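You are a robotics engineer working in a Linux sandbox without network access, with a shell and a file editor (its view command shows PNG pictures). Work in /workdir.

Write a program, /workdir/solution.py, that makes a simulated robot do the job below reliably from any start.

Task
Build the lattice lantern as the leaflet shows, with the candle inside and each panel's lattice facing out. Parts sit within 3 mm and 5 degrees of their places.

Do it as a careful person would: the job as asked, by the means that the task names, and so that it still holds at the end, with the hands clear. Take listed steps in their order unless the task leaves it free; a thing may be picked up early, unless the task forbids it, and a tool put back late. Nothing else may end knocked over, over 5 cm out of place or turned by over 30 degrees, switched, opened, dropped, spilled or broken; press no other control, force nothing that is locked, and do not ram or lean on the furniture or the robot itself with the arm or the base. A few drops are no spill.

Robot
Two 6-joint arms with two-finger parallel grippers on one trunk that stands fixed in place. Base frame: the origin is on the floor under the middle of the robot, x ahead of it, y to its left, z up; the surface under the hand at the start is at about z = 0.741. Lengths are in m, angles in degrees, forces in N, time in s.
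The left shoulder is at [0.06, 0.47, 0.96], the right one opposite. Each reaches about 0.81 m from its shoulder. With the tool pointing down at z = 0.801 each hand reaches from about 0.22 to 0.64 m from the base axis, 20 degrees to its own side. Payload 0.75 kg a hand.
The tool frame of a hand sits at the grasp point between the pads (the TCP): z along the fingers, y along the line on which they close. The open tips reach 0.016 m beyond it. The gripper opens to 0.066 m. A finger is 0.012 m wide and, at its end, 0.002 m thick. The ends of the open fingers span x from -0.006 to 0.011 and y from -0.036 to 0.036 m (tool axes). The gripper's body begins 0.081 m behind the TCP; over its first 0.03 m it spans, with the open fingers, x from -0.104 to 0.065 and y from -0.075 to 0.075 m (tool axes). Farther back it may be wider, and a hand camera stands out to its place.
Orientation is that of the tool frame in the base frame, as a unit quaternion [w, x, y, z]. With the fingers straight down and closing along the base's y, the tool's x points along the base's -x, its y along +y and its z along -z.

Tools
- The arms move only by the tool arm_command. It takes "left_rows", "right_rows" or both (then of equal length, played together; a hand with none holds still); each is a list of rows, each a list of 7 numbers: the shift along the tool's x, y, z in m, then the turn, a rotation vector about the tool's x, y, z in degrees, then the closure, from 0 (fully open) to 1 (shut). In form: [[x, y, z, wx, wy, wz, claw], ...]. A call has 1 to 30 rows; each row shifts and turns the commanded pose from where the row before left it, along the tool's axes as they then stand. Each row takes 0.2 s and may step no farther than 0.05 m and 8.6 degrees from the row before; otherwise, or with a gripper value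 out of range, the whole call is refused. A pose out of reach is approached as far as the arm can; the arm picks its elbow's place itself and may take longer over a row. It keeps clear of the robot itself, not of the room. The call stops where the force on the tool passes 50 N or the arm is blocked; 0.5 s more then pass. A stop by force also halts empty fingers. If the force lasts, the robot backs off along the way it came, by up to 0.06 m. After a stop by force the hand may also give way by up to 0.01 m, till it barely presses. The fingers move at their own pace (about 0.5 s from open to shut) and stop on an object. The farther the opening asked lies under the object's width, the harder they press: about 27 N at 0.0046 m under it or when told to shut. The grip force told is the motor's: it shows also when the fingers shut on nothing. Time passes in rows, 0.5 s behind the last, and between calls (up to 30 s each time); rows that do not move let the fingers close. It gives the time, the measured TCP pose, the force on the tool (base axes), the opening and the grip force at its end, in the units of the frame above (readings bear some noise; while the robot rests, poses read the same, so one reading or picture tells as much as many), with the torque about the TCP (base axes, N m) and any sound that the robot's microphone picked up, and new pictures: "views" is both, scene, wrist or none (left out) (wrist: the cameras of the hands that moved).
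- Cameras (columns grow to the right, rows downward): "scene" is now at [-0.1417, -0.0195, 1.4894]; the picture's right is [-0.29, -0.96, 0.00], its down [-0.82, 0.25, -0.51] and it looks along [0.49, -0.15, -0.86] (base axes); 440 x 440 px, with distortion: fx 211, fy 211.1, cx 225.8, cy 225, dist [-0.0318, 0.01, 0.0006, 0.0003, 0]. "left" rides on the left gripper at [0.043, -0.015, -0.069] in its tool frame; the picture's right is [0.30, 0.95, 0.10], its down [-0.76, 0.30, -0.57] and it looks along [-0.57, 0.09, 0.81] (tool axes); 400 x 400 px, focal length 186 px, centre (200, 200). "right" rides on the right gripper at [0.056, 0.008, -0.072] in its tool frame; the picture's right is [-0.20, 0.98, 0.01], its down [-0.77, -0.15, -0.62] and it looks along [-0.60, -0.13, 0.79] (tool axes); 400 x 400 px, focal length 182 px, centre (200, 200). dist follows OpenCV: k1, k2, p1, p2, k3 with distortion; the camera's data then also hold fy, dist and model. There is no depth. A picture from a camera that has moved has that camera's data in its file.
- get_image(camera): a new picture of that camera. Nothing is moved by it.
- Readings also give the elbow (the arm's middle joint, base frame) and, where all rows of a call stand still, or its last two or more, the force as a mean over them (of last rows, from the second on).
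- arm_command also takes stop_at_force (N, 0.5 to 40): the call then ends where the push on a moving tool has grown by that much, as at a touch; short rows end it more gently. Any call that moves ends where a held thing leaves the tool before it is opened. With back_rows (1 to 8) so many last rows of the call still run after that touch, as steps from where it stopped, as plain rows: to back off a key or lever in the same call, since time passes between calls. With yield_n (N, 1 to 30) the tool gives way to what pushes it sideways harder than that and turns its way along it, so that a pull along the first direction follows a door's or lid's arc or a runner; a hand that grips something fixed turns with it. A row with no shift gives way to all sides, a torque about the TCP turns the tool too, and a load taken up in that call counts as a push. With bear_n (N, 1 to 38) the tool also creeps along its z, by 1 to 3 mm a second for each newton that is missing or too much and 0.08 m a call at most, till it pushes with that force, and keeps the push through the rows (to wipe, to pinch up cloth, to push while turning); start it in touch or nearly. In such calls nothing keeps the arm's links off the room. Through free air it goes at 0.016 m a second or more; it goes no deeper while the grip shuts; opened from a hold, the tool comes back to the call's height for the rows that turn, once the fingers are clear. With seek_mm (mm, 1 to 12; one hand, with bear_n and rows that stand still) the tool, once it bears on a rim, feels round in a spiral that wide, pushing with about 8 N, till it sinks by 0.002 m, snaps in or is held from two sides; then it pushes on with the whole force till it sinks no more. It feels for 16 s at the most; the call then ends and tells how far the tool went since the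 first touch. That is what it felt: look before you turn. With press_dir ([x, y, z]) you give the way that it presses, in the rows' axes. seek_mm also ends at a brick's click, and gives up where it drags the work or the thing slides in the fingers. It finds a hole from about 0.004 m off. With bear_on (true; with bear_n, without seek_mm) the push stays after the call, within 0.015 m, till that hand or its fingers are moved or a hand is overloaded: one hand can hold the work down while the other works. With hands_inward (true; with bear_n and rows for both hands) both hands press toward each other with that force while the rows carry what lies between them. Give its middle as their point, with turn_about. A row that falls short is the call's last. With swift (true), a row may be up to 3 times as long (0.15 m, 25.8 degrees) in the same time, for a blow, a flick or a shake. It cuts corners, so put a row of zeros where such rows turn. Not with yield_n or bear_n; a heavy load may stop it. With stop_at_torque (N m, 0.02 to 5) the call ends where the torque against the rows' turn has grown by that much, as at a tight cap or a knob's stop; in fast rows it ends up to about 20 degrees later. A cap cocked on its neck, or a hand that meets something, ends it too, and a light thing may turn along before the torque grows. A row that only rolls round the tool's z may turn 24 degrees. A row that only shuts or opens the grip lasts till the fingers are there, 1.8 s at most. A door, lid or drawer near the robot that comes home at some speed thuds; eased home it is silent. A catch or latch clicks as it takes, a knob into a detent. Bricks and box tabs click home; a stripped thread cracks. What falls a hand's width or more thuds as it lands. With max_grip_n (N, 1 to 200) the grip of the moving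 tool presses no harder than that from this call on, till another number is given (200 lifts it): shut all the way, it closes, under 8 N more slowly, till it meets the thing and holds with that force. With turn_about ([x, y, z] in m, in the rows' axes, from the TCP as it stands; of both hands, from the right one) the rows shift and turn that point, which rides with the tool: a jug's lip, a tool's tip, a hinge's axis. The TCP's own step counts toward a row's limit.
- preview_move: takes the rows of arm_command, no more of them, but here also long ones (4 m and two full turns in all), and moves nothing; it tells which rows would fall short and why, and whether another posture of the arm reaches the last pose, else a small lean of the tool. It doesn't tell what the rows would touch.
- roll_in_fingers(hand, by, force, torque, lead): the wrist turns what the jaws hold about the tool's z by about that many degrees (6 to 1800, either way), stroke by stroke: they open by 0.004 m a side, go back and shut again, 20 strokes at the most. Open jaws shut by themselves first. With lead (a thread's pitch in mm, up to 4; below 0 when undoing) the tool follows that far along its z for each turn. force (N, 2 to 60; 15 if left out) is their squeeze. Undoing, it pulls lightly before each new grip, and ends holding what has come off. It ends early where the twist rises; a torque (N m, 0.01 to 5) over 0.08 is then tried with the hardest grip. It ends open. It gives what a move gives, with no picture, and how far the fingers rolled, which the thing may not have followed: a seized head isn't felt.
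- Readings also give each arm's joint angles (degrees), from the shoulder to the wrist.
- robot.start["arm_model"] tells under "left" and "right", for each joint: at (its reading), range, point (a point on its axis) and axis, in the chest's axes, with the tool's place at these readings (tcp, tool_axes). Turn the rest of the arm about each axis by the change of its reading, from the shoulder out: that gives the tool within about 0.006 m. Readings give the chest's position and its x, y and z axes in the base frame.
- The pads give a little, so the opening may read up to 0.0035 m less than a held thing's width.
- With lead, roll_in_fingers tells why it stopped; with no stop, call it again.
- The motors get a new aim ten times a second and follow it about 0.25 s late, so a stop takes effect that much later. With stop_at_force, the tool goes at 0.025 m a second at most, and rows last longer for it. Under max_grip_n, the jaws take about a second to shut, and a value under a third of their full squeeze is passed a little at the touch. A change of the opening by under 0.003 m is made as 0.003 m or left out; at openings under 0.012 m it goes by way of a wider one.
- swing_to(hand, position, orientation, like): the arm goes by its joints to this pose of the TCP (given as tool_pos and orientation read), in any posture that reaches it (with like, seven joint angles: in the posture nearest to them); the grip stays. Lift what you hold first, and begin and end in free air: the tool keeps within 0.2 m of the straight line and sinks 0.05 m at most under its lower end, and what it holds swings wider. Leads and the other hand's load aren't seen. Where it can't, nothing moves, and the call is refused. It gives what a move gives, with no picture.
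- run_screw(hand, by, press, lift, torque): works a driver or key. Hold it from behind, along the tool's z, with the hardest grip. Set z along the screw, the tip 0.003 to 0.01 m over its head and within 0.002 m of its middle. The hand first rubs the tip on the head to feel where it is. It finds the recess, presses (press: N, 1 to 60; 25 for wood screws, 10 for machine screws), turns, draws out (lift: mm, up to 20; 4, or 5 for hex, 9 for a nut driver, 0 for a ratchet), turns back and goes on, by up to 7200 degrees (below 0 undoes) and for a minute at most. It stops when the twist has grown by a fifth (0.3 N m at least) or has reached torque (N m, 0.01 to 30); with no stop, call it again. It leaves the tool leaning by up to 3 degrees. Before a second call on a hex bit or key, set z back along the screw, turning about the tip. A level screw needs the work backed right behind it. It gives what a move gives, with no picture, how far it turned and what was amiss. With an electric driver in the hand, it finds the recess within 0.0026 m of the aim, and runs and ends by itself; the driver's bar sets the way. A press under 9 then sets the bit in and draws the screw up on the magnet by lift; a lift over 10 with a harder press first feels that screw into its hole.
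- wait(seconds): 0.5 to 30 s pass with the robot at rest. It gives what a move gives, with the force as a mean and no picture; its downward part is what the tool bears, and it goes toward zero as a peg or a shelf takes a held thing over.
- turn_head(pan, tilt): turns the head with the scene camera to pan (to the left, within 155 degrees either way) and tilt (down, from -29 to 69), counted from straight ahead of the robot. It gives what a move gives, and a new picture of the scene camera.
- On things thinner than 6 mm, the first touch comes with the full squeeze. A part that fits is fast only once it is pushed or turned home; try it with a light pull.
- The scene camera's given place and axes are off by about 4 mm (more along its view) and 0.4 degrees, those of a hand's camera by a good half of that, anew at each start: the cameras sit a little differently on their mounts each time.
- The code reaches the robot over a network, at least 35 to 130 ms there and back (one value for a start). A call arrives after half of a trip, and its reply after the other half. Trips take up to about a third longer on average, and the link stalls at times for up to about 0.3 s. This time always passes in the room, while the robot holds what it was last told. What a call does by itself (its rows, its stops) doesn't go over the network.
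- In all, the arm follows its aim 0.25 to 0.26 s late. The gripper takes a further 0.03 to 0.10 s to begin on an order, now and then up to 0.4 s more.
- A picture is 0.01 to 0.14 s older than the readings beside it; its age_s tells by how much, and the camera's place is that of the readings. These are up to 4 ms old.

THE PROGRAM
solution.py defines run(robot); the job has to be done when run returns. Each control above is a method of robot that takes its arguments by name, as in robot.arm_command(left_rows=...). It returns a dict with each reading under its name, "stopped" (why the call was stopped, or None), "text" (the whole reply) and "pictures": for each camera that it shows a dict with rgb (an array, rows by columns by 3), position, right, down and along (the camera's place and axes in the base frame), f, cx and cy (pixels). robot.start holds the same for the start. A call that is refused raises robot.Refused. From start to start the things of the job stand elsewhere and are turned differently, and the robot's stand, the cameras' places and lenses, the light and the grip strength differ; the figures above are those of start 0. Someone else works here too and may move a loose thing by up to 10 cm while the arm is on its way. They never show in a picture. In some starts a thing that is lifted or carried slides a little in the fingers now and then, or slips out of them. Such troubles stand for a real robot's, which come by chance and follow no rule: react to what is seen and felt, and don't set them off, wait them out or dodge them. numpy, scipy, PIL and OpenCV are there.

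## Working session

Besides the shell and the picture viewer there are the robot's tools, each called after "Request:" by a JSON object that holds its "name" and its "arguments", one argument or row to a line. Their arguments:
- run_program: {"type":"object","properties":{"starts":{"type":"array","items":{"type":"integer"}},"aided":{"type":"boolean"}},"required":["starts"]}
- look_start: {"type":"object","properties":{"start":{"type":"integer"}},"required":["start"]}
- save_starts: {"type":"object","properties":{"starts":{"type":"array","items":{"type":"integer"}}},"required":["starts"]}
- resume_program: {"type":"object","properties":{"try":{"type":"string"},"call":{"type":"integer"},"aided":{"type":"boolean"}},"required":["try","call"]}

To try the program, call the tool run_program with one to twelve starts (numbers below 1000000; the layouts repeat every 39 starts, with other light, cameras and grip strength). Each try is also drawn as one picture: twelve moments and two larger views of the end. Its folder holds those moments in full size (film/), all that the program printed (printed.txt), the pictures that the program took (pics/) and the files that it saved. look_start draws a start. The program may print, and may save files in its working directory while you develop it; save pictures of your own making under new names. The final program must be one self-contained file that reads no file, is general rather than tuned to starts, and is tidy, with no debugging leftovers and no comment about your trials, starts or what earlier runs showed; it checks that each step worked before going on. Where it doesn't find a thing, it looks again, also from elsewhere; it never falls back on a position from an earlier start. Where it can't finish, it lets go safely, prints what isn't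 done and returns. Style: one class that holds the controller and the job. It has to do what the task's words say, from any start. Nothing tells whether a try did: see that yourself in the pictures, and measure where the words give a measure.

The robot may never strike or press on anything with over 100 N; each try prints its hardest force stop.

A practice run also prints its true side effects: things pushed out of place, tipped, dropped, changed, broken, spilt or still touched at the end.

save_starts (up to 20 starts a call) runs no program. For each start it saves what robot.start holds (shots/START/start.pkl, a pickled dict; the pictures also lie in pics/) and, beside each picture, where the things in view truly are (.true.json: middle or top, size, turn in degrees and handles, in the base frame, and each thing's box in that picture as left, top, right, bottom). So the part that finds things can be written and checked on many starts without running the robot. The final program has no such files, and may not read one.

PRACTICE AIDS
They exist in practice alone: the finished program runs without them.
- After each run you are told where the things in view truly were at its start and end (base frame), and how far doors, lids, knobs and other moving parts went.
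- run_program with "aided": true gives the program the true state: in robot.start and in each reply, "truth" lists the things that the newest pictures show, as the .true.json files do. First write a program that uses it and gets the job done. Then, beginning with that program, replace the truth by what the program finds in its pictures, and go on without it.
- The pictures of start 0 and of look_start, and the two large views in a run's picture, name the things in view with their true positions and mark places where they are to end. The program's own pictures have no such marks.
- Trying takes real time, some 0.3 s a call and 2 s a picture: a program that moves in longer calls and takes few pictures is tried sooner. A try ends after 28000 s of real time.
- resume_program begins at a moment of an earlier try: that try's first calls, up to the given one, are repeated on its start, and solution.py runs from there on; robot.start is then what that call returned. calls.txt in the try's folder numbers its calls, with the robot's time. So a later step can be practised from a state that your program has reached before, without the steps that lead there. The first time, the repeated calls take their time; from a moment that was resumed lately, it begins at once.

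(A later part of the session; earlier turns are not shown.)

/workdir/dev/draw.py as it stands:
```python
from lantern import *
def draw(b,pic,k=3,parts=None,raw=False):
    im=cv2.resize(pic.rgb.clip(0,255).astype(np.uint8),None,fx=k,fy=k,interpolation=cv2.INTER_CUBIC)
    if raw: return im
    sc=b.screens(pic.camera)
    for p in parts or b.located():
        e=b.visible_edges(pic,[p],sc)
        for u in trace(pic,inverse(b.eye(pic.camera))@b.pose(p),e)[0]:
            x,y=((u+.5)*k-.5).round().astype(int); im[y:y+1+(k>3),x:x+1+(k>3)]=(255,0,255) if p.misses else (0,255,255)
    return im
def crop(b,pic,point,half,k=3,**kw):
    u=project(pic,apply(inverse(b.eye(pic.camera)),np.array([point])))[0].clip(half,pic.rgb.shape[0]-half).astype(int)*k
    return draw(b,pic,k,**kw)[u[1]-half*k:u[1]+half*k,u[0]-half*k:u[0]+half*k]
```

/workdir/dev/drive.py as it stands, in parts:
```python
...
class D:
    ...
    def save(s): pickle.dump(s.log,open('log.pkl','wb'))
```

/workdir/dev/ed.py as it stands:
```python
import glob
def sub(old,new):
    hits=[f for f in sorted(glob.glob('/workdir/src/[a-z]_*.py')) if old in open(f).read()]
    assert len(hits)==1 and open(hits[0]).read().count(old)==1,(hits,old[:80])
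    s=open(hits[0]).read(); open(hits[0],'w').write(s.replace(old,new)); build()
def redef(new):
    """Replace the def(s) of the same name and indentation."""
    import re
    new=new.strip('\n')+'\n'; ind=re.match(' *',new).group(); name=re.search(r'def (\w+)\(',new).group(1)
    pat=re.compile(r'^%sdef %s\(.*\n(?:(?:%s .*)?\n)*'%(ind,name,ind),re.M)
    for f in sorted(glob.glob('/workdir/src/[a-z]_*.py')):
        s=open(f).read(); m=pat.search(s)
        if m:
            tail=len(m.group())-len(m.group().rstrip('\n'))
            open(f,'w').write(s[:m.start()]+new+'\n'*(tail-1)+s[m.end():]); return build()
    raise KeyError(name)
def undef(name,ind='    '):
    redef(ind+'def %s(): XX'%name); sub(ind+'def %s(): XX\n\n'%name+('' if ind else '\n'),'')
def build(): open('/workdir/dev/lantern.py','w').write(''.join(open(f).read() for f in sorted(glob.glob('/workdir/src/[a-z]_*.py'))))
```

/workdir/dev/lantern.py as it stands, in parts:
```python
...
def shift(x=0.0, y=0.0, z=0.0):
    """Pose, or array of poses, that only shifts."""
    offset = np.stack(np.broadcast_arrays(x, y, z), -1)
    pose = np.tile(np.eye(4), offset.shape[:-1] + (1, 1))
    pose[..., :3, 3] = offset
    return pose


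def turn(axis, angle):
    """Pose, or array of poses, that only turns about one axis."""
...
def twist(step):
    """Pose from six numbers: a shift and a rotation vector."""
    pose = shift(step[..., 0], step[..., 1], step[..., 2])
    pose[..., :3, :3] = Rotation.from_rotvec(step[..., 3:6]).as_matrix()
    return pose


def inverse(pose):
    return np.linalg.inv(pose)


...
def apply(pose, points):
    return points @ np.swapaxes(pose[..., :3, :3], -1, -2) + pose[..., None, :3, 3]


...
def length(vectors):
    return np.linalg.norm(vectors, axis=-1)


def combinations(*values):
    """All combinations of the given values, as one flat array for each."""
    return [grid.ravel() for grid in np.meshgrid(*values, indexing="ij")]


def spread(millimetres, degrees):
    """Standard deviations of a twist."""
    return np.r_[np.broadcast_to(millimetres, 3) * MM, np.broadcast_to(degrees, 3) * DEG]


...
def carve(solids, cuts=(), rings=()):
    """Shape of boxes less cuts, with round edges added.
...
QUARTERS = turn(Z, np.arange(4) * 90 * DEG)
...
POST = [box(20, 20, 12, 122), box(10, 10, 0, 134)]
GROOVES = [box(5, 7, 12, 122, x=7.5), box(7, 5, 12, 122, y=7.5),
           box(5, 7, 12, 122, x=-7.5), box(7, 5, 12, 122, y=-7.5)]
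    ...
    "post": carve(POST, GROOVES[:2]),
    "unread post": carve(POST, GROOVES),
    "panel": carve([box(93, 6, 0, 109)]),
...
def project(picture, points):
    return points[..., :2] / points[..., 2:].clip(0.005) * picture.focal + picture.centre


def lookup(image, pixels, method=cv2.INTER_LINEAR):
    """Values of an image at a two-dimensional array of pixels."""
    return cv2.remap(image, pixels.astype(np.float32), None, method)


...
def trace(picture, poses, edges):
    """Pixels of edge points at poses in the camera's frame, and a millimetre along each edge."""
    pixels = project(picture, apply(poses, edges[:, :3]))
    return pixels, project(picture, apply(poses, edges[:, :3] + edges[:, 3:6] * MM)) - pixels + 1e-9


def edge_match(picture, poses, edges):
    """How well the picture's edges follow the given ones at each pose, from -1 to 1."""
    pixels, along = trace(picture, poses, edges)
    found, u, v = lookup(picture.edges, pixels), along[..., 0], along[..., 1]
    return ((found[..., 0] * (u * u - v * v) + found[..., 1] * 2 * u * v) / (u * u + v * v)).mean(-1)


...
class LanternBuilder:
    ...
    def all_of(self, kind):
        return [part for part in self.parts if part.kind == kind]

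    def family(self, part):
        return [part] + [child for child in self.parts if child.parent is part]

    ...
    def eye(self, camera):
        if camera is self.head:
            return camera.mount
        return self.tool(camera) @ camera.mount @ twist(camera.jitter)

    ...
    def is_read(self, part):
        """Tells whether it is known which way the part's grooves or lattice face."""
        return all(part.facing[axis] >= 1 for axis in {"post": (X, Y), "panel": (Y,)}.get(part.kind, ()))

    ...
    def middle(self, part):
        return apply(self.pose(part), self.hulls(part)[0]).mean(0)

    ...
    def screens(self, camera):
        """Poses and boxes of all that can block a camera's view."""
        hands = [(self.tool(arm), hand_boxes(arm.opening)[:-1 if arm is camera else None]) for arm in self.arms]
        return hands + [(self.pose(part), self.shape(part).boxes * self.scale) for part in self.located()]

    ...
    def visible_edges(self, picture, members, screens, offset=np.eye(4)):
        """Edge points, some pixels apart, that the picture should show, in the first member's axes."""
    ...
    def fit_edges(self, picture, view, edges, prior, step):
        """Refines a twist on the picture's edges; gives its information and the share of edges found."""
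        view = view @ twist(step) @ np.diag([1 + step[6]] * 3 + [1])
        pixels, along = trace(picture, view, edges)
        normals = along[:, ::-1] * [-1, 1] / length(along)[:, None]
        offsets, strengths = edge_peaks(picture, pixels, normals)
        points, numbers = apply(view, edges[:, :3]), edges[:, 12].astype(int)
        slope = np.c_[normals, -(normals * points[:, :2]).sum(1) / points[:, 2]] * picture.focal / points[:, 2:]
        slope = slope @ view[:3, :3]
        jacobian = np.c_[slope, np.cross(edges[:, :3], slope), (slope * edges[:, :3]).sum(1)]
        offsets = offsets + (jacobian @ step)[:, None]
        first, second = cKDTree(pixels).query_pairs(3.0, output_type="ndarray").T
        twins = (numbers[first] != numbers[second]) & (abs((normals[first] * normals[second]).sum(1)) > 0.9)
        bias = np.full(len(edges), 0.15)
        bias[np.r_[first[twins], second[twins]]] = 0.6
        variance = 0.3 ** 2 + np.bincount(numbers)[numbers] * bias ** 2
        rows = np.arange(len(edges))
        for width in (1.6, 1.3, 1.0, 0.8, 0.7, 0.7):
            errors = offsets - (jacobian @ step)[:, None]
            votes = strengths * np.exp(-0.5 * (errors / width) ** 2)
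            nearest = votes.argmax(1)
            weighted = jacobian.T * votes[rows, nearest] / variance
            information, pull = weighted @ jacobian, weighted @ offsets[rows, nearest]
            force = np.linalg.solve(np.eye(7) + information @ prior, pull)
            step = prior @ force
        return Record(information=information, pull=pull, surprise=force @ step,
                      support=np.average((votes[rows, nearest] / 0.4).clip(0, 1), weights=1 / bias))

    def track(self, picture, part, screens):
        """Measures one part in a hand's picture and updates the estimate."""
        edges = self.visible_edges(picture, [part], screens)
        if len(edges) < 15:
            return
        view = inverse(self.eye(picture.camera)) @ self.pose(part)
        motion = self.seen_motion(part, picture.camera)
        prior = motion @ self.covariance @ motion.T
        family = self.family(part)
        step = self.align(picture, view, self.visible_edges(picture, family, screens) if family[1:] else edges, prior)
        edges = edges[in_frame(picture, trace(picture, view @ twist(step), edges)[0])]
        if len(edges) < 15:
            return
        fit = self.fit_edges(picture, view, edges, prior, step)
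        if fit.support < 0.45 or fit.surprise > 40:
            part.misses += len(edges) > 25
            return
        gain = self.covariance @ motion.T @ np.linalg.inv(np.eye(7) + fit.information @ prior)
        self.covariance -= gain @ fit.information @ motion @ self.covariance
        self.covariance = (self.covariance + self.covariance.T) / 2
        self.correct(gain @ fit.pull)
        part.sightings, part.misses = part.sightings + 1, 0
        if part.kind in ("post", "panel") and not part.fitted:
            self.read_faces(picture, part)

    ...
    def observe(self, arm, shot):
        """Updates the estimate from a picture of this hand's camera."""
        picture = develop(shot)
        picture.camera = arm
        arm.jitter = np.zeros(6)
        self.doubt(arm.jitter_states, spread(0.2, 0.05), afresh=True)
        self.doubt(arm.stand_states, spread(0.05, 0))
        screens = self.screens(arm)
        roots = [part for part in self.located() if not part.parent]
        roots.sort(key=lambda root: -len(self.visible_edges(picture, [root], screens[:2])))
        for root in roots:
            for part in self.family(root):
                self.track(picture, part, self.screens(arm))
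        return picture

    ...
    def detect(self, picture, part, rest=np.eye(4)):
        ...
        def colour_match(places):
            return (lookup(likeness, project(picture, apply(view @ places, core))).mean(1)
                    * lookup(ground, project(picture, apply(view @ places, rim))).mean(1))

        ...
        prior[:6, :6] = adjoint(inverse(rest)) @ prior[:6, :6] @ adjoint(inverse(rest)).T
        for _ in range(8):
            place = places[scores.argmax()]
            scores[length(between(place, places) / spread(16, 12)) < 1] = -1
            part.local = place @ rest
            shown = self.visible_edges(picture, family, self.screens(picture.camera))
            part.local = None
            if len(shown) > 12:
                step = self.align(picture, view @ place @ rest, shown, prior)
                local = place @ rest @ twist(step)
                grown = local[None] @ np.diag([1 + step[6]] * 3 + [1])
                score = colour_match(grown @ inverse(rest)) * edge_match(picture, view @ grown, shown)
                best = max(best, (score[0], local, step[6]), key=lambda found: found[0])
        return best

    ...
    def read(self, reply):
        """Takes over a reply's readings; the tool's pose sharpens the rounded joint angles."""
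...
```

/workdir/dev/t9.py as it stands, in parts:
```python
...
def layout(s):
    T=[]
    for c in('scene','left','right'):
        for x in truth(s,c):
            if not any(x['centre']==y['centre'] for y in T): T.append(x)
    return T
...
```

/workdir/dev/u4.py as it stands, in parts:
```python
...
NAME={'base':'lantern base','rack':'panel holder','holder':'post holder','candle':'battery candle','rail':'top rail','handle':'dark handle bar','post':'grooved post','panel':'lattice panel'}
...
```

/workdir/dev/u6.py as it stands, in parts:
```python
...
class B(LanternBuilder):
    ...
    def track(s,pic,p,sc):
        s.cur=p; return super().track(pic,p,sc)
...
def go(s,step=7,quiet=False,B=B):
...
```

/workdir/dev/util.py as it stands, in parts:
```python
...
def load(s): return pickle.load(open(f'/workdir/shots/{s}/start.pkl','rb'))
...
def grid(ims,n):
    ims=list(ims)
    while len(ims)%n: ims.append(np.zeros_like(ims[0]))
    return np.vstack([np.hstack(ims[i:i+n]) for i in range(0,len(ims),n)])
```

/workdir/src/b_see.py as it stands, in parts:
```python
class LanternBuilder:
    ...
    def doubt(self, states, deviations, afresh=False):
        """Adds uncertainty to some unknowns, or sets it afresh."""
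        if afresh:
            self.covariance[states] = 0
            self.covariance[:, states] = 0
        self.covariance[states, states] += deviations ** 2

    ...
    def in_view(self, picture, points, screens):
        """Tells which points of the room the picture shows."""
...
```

View /workdir/v/a.png

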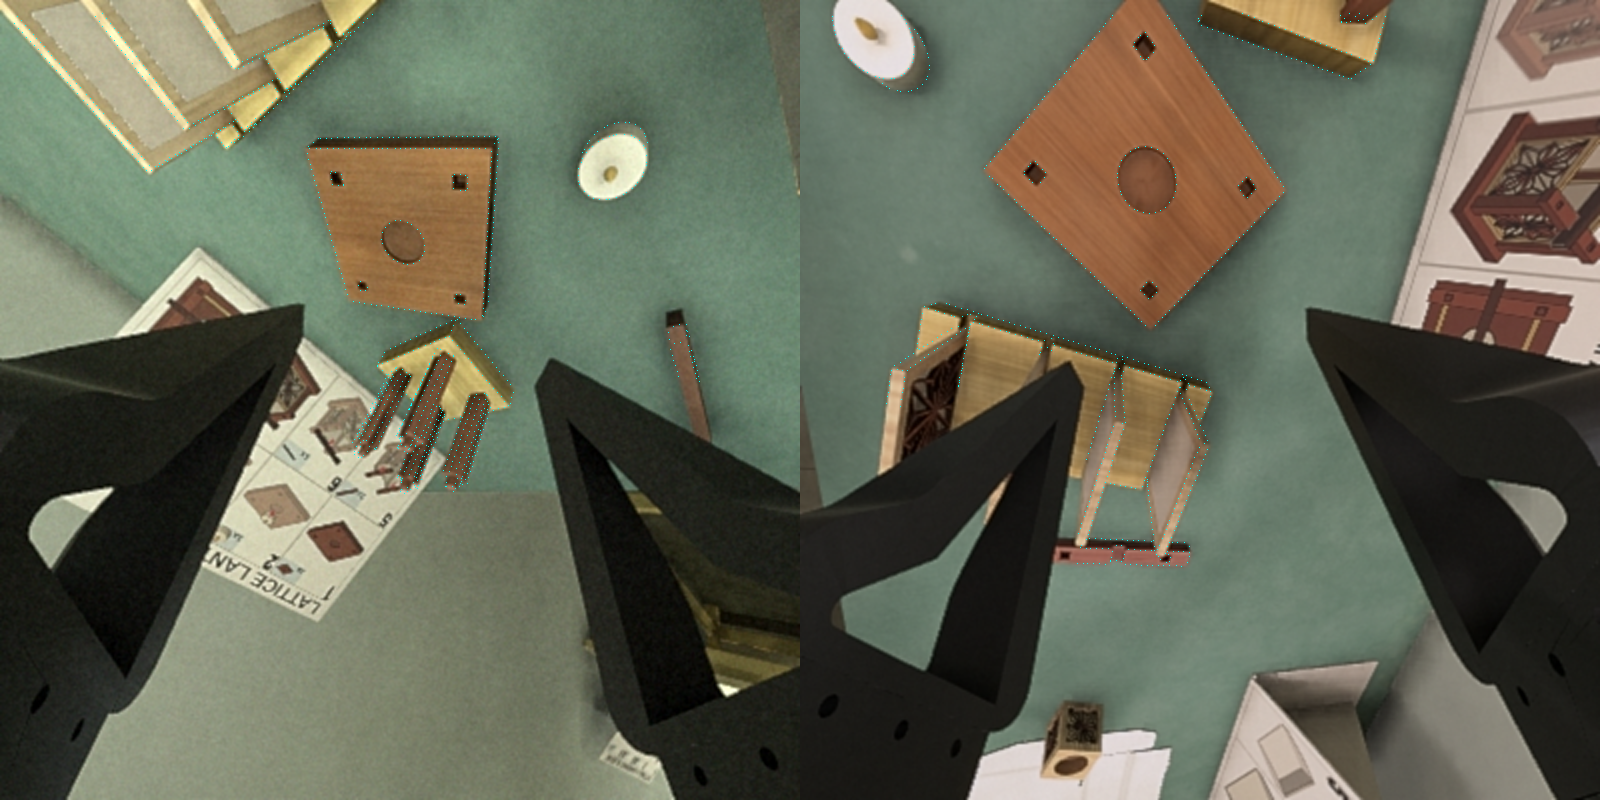

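```bash
cd /workdir/dev; python - <<'E'
from ed import *
redef('''
    def align(self, sights, prior):
        """Searches the prior's range for the twist and growth that lay a part's edges on the pictures'.

        Each sight is a picture, the part's pose before its camera, and the edges that show in it.
        Gives the step and its score.
        """
        values, vectors = np.linalg.eigh(prior)
        basis = (vectors * np.sqrt(values.clip(0))).T
        sights = [(picture, view, balanced(edges)) for picture, view, edges in sights]
        reach = max(length(length(trace(picture, view @ grown(basis), edges)[0]
                                  - trace(picture, view, edges)[0]).mean(1)) for picture, view, edges in sights)
        best, count = np.zeros((1, 7)), int(np.clip(60 * reach ** 2, 150, 5000))
        for width in 1.3 * 0.65 ** np.arange(2 + int(3.5 * np.log(reach + 1))):
            draws = np.vstack([best, np.resize(best, (count, 7)) + self.random.normal(0, width, (count, 7))])
            poses = grown(draws @ basis)
            scores = np.average([edge_match(picture, view @ poses, edges) for picture, view, edges in sights], 0,
                                [len(edges) for _, _, edges in sights]) - 0.002 * (draws ** 2).sum(1)
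            best, count = draws[np.argsort(-scores)[:count // 30]], max(150, count * 2 // 3)
        return best[0] @ basis, scores.max()
''')
sub('''def inverse(pose):''','''def grown(step):
    """Pose from a twist and, as a seventh number, a share by which the thing grows."""
    pose = twist(step)
    pose[..., :3, :3] *= 1 + step[..., 6, None, None]
    return pose


def inverse(pose):''')
sub('''def edge_match(''','''def balanced(edges, most=130):
    """A choice of edge points in which long edges don't drown the short ones."""
    numbers = edges[:, 12].astype(int)
    shares = np.bincount(numbers)[numbers] ** -0.5
    shares = (shares * min(2, most / shares.sum())).clip(0, 1)
    return edges[np.diff(np.floor(np.cumsum(shares)), prepend=0) > 0]


def edge_match(''')
sub("""        view = view @ twist(step) @ np.diag([1 + step[6]] * 3 + [1])
""","""        view = view @ grown(step)
""")
sub("""        step = self.align(picture, view, self.visible_edges(picture, family, screens) if family[1:] else edges, prior)
""","""        step, _ = self.align([(picture, view, self.visible_edges(picture, family, screens) if family[1:] else edges)], prior)
""")
sub("""                step = self.align(picture, view @ place @ rest, shown, prior)
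                local = place @ rest @ twist(step)
                grown = local[None] @ np.diag([1 + step[6]] * 3 + [1])
                score = colour_match(grown @ inverse(rest)) * edge_match(picture, view @ grown, shown)
                best = max(best, (score[0], local, step[6]), key=lambda found: found[0])
""","""                step, score = self.align([(picture, view @ place @ rest, shown)], prior)
                score *= colour_match(place @ rest @ grown(step[None]) @ inverse(rest))[0]
                if score > best[0]:
                    best = (score, place @ rest @ twist(step), step[6])
""")
sub("""                self.track(picture, part, self.screens(arm))
""","""                if part.kind != "post" or self.is_read(part):
                    self.track(picture, part, self.screens(arm))
""")
sub('carve(POST, GROOVES),','carve(POST),')
E
cat > u7.py <<'E'
from u6 import *
import lantern
ims=[]
for s in (6,8):
    b,V,out=go(s,5,True); T=layout(s)
    L=pickle.load(open(f'../runs/006_start{s}/log.pkl','rb')); V=[(h,r) for h,q,r in L[1:] if h in r['pictures'] and h=='left']
    for p in b.all_of('post'):
        p.facing[:]=1; l0=p.local.copy(); D=[]
        for h,r in V:
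            b.read(r); pic=Record(focal=r['pictures'][h]['f'],centre=np.array([200,200]),rgb=r['pictures'][h]['rgb'],camera=b.arms[0]); D.append(len(b.visible_edges(pic,[p],b.screens(b.arms[0]))))
        S=[[],[],[],[]]; dist=[]
        for n,i in enumerate(np.argsort(D)[::-1][:6:2]):
            h,r=V[i]; b.read(r); p.facing[:]=0; p.local=l0; pic=b.observe(b.arms[0],r['pictures'][h]); p.facing[:]=1; dist.append(length(b.eye(b.arms[0])[:3,3]-b.middle(p)))
            if n==0: ims.append(crop(b,pic,b.middle(p)+[0,0,.02],60,3,raw=True))
            for k in range(4):
                p.local=l0@QUARTERS[k]; S[k].append((pic,inverse(b.eye(b.arms[0]))@b.pose(p),b.visible_edges(pic,[p],b.screens(b.arms[0]))))
        R=[b.align(x,np.diag([*spread((1.5,1.5,.5),(.3,.3,10))**2,0])) for x in S]; k=np.argmax([r[1] for r in R]); p.local=l0@QUARTERS[k]@twist(R[k][0])
        x=min([x for x in T if x['name']=='grooved post'],key=lambda x:length(b.middle(p)-x['centre'])); P=b.pose(p)
        print(s,p.name,np.array(dist),np.array([r[1] for r in R]),round(np.degrees(np.arctan2(P[1,0],P[0,0])),1),x['yaw'],R[k][0][:3]*1000)
save('a',grid(ims,4))
E
python u7.py
```

```text
6 post 1 [0.23 0.27 0.26] [0.31 0.39 0.46 0.4 ] -94.4 -92.0 [ 0.72  0.37 -0.06]
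6 post 2 [0.31 0.3  0.28] [0.37 0.31 0.4  0.5 ] -14.6 -16.0 [ 0.89  0.68 -0.23]
6 post 3 [0.27 0.26 0.28] [0.49 0.37 0.32 0.44] 72.9 74.0 [ 0.81 -0.89 -0.27]
6 post 4 [0.21 0.26 0.22] [0.29 0.36 0.46 0.4 ] -92.2 -92.0 [-0.1   0.2  -0.18]
8 post 1 [0.29 0.26 0.32] [0.31 0.26 0.32 0.39] -81.7 -78.0 [-1.78  2.06 -0.94]
8 post 2 [0.27 0.23 0.27] [0.38 0.41 0.38 0.34] 103.2 103.0 [ 2.23  1.98 -0.34]
8 post 3 [0.23 0.3  0.4 ] [0.29 0.35 0.38 0.33] 169.2 167.0 [ 1.83  2.17 -0.53]
8 post 4 [0.2  0.36 0.27] [0.39 0.31 0.25 0.32] -13.5 -11.0 [ 2.25 -2.4  -0.64]
```

View /workdir/v/a.png

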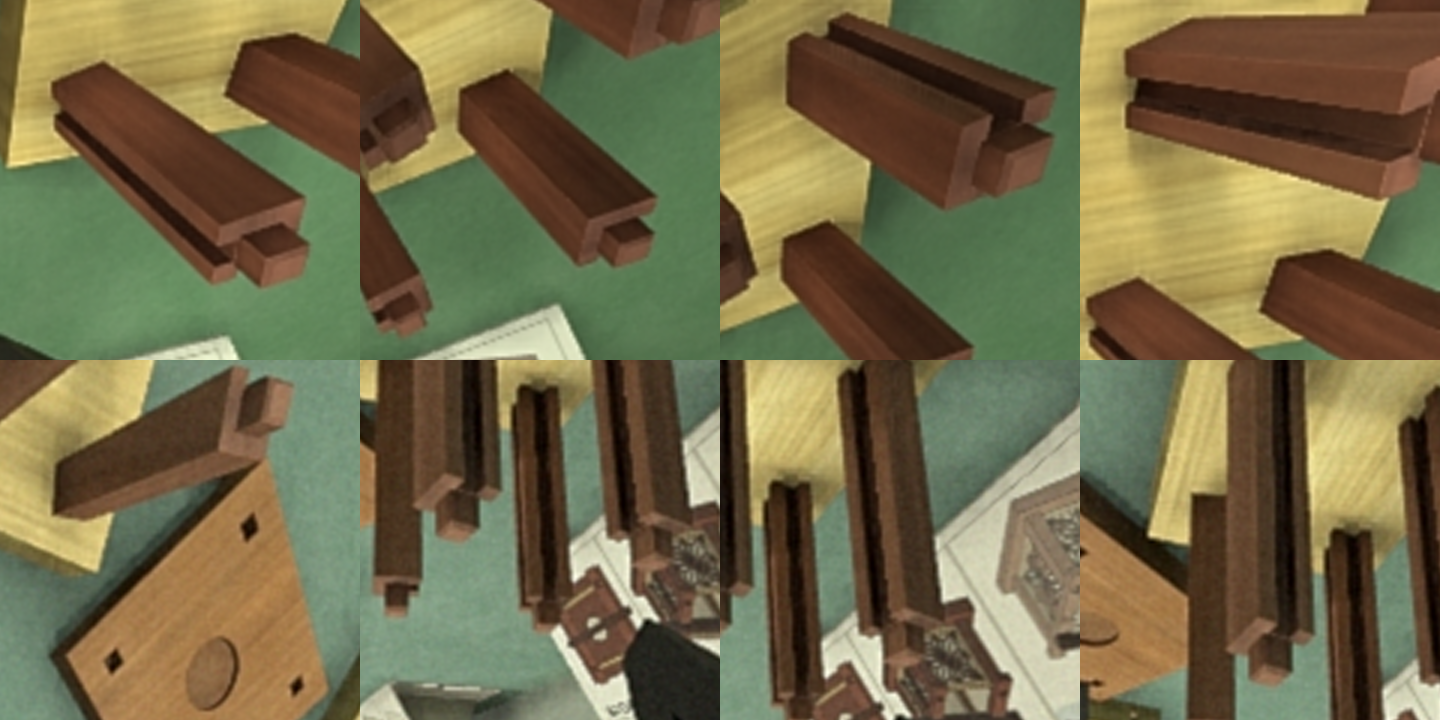

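```bash
cd /workdir/dev; cat > u8.py <<'E'
from u6 import *
R=[]
for s in range(39):
    T=layout(s); g=lambda n:[x for x in T if x['name']==n]
    if not g('post holder') or len(g('grooved post'))<4 or len(g('lattice panel'))<4: continue
    h=g('post holder')[0]; r=g('panel holder')[0]; sc=r['size'][1]/.22
    P=apply(inverse(shift(*h['centre'])@turn(Z,h['yaw']*DEG)),np.array([x['centre'] for x in g('grooved post')]))*1000/sc
    Q=apply(inverse(shift(*r['centre'])@turn(Z,r['yaw']*DEG)),np.array([x['centre'] for x in g('lattice panel')]))*1000/sc
    R.append([sc,h['size'][0]/sc*1000,abs(P[:,:2]).mean(),abs(P[:,:2]).std(),P[:,2].mean(),abs(Q[:,1]).mean(),np.sqrt((Q[:,0]**2).mean()),abs(Q[:,0]).max()])
R=np.array(R); print(R.mean(0),R.std(0),R.max(0))
def dark(b,pic,p,face):
    half,inner,border={'post':(10,1.5,6.75),'panel':(3,25,42.5)}[p.kind]
    z,a=combinations(np.linspace(30,92,10)+(22 if p.kind=='post' else 0),[-border,-inner,-inner/2,0,inner/2,inner,border])
    F=b.pose(p)@QUARTERS[face]; P=apply(F,np.c_[z*0+half+.3,a,z]*MM*b.scale); e=b.eye(pic.camera)
    sight=apply(inverse(F),e[None,:3,3])[0]-[half*MM,0,0]
    if sight[0]<.4*abs(sight[1]): return
    u=project(pic,apply(inverse(e),P)).reshape(10,7,2); ok=b.in_view(pic,P,b.screens(pic.camera)).reshape(10,7).all(1)&(length(u[:,0]-u[:,-1])>9)
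    if ok.sum()<3: return
    v=lookup(pic.colour[...,1],u)[ok]; return np.median(v[:,[0,-1]].min(1)-v[:,1:-1].mean(1)),sight[0]/length(sight-[0,0,.08])
for s in (6,8):
    b,V,out=go(s,5,True); T=layout(s)
    for p in b.all_of('post')+b.all_of('panel'):
        x=min([x for x in T if x['name']==NAME[p.kind]],key=lambda x:length(b.middle(p)-x['centre'])); P=b.pose(p); a=x['yaw']*DEG-np.arctan2(P[1,0],P[0,0])
        p.local=p.local@turn(Z,a if p.kind=='post' else np.round(a/np.pi)*np.pi); p.facing[:]=1
        if p.kind=='post': b.doubt(p.states,spread((1.5,1.5,.3),(.1,.1,1)),True)
    L=pickle.load(open(f'../runs/006_start{s}/log.pkl','rb')); D={}
    for h,q,r in L[1:]:
        if h in r['pictures'] and h!='scene':
            b.read(r); pic=b.observe(b.arms[h=='right'],r['pictures'][h])
            for p in b.all_of('post')+b.all_of('panel'):
                for f in (range(4) if p.kind=='post' else (1,3)):
                    d=dark(b,pic,p,f)
                    if d is not None: D.setdefault((p.kind,f<2) if p.kind=='post' else (p.name,f),[]).append(d[0])
    for k in sorted(D): print(s,k,len(D[k]),np.percentile(D[k],[0,5,50,95,100]))
    b.robot=None; pickle.dump(b.__dict__,open(f'b{s}.pkl','wb'))
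E
python u8.py
```

```text
[  0.99 120.03  35.     0.4   69.02  55.97   0.52   0.8 ] [0.04 0.34 0.11 0.12 0.39 0.18 0.16 0.3 ] [  1.08 120.68  35.2    0.58  69.63  56.52   0.78   1.34]
6 ('panel 1', 1) 21 [-0.55 -0.51 -0.18 -0.15 -0.15]
6 ('panel 2', 1) 27 [-0.53 -0.51 -0.27 -0.03  0.02]
6 ('panel 2', 3) 1 [-0.05 -0.05 -0.05 -0.05 -0.05]
6 ('panel 3', 1) 32 [-0.3  -0.28 -0.22 -0.14 -0.07]
6 ('panel 3', 3) 1 [1.13 1.13 1.13 1.13 1.13]
6 ('panel 4', 1) 18 [-0.34 -0.25 -0.15 -0.13 -0.13]
6 ('panel 4', 3) 2 [0.84 0.85 0.95 1.05 1.06]
6 ('post', False) 82 [-0.13 -0.08 -0.02  0.08  0.1 ]
6 ('post', True) 25 [0.37 0.41 0.64 0.8  0.85]
8 ('panel 1', 1) 62 [-0.4  -0.35 -0.18 -0.13 -0.05]
8 ('panel 1', 3) 1 [1.11 1.11 1.11 1.11 1.11]
8 ('panel 2', 1) 36 [-0.39 -0.34 -0.2  -0.13 -0.05]
8 ('panel 2', 3) 2 [1.04 1.04 1.04 1.05 1.05]
8 ('panel 3', 1) 32 [-0.3  -0.28 -0.22 -0.16 -0.15]
8 ('panel 3', 3) 7 [0.85 0.85 0.96 1.1  1.1 ]
8 ('panel 4', 1) 11 [-0.29 -0.27 -0.17 -0.04  0.02]
8 ('panel 4', 3) 9 [0.88 0.94 1.07 1.16 1.16]
8 ('post', False) 55 [-0.08 -0.06 -0.02  0.02  0.06]
8 ('post', True) 34 [0.11 0.2  0.52 0.89 1.17]
```

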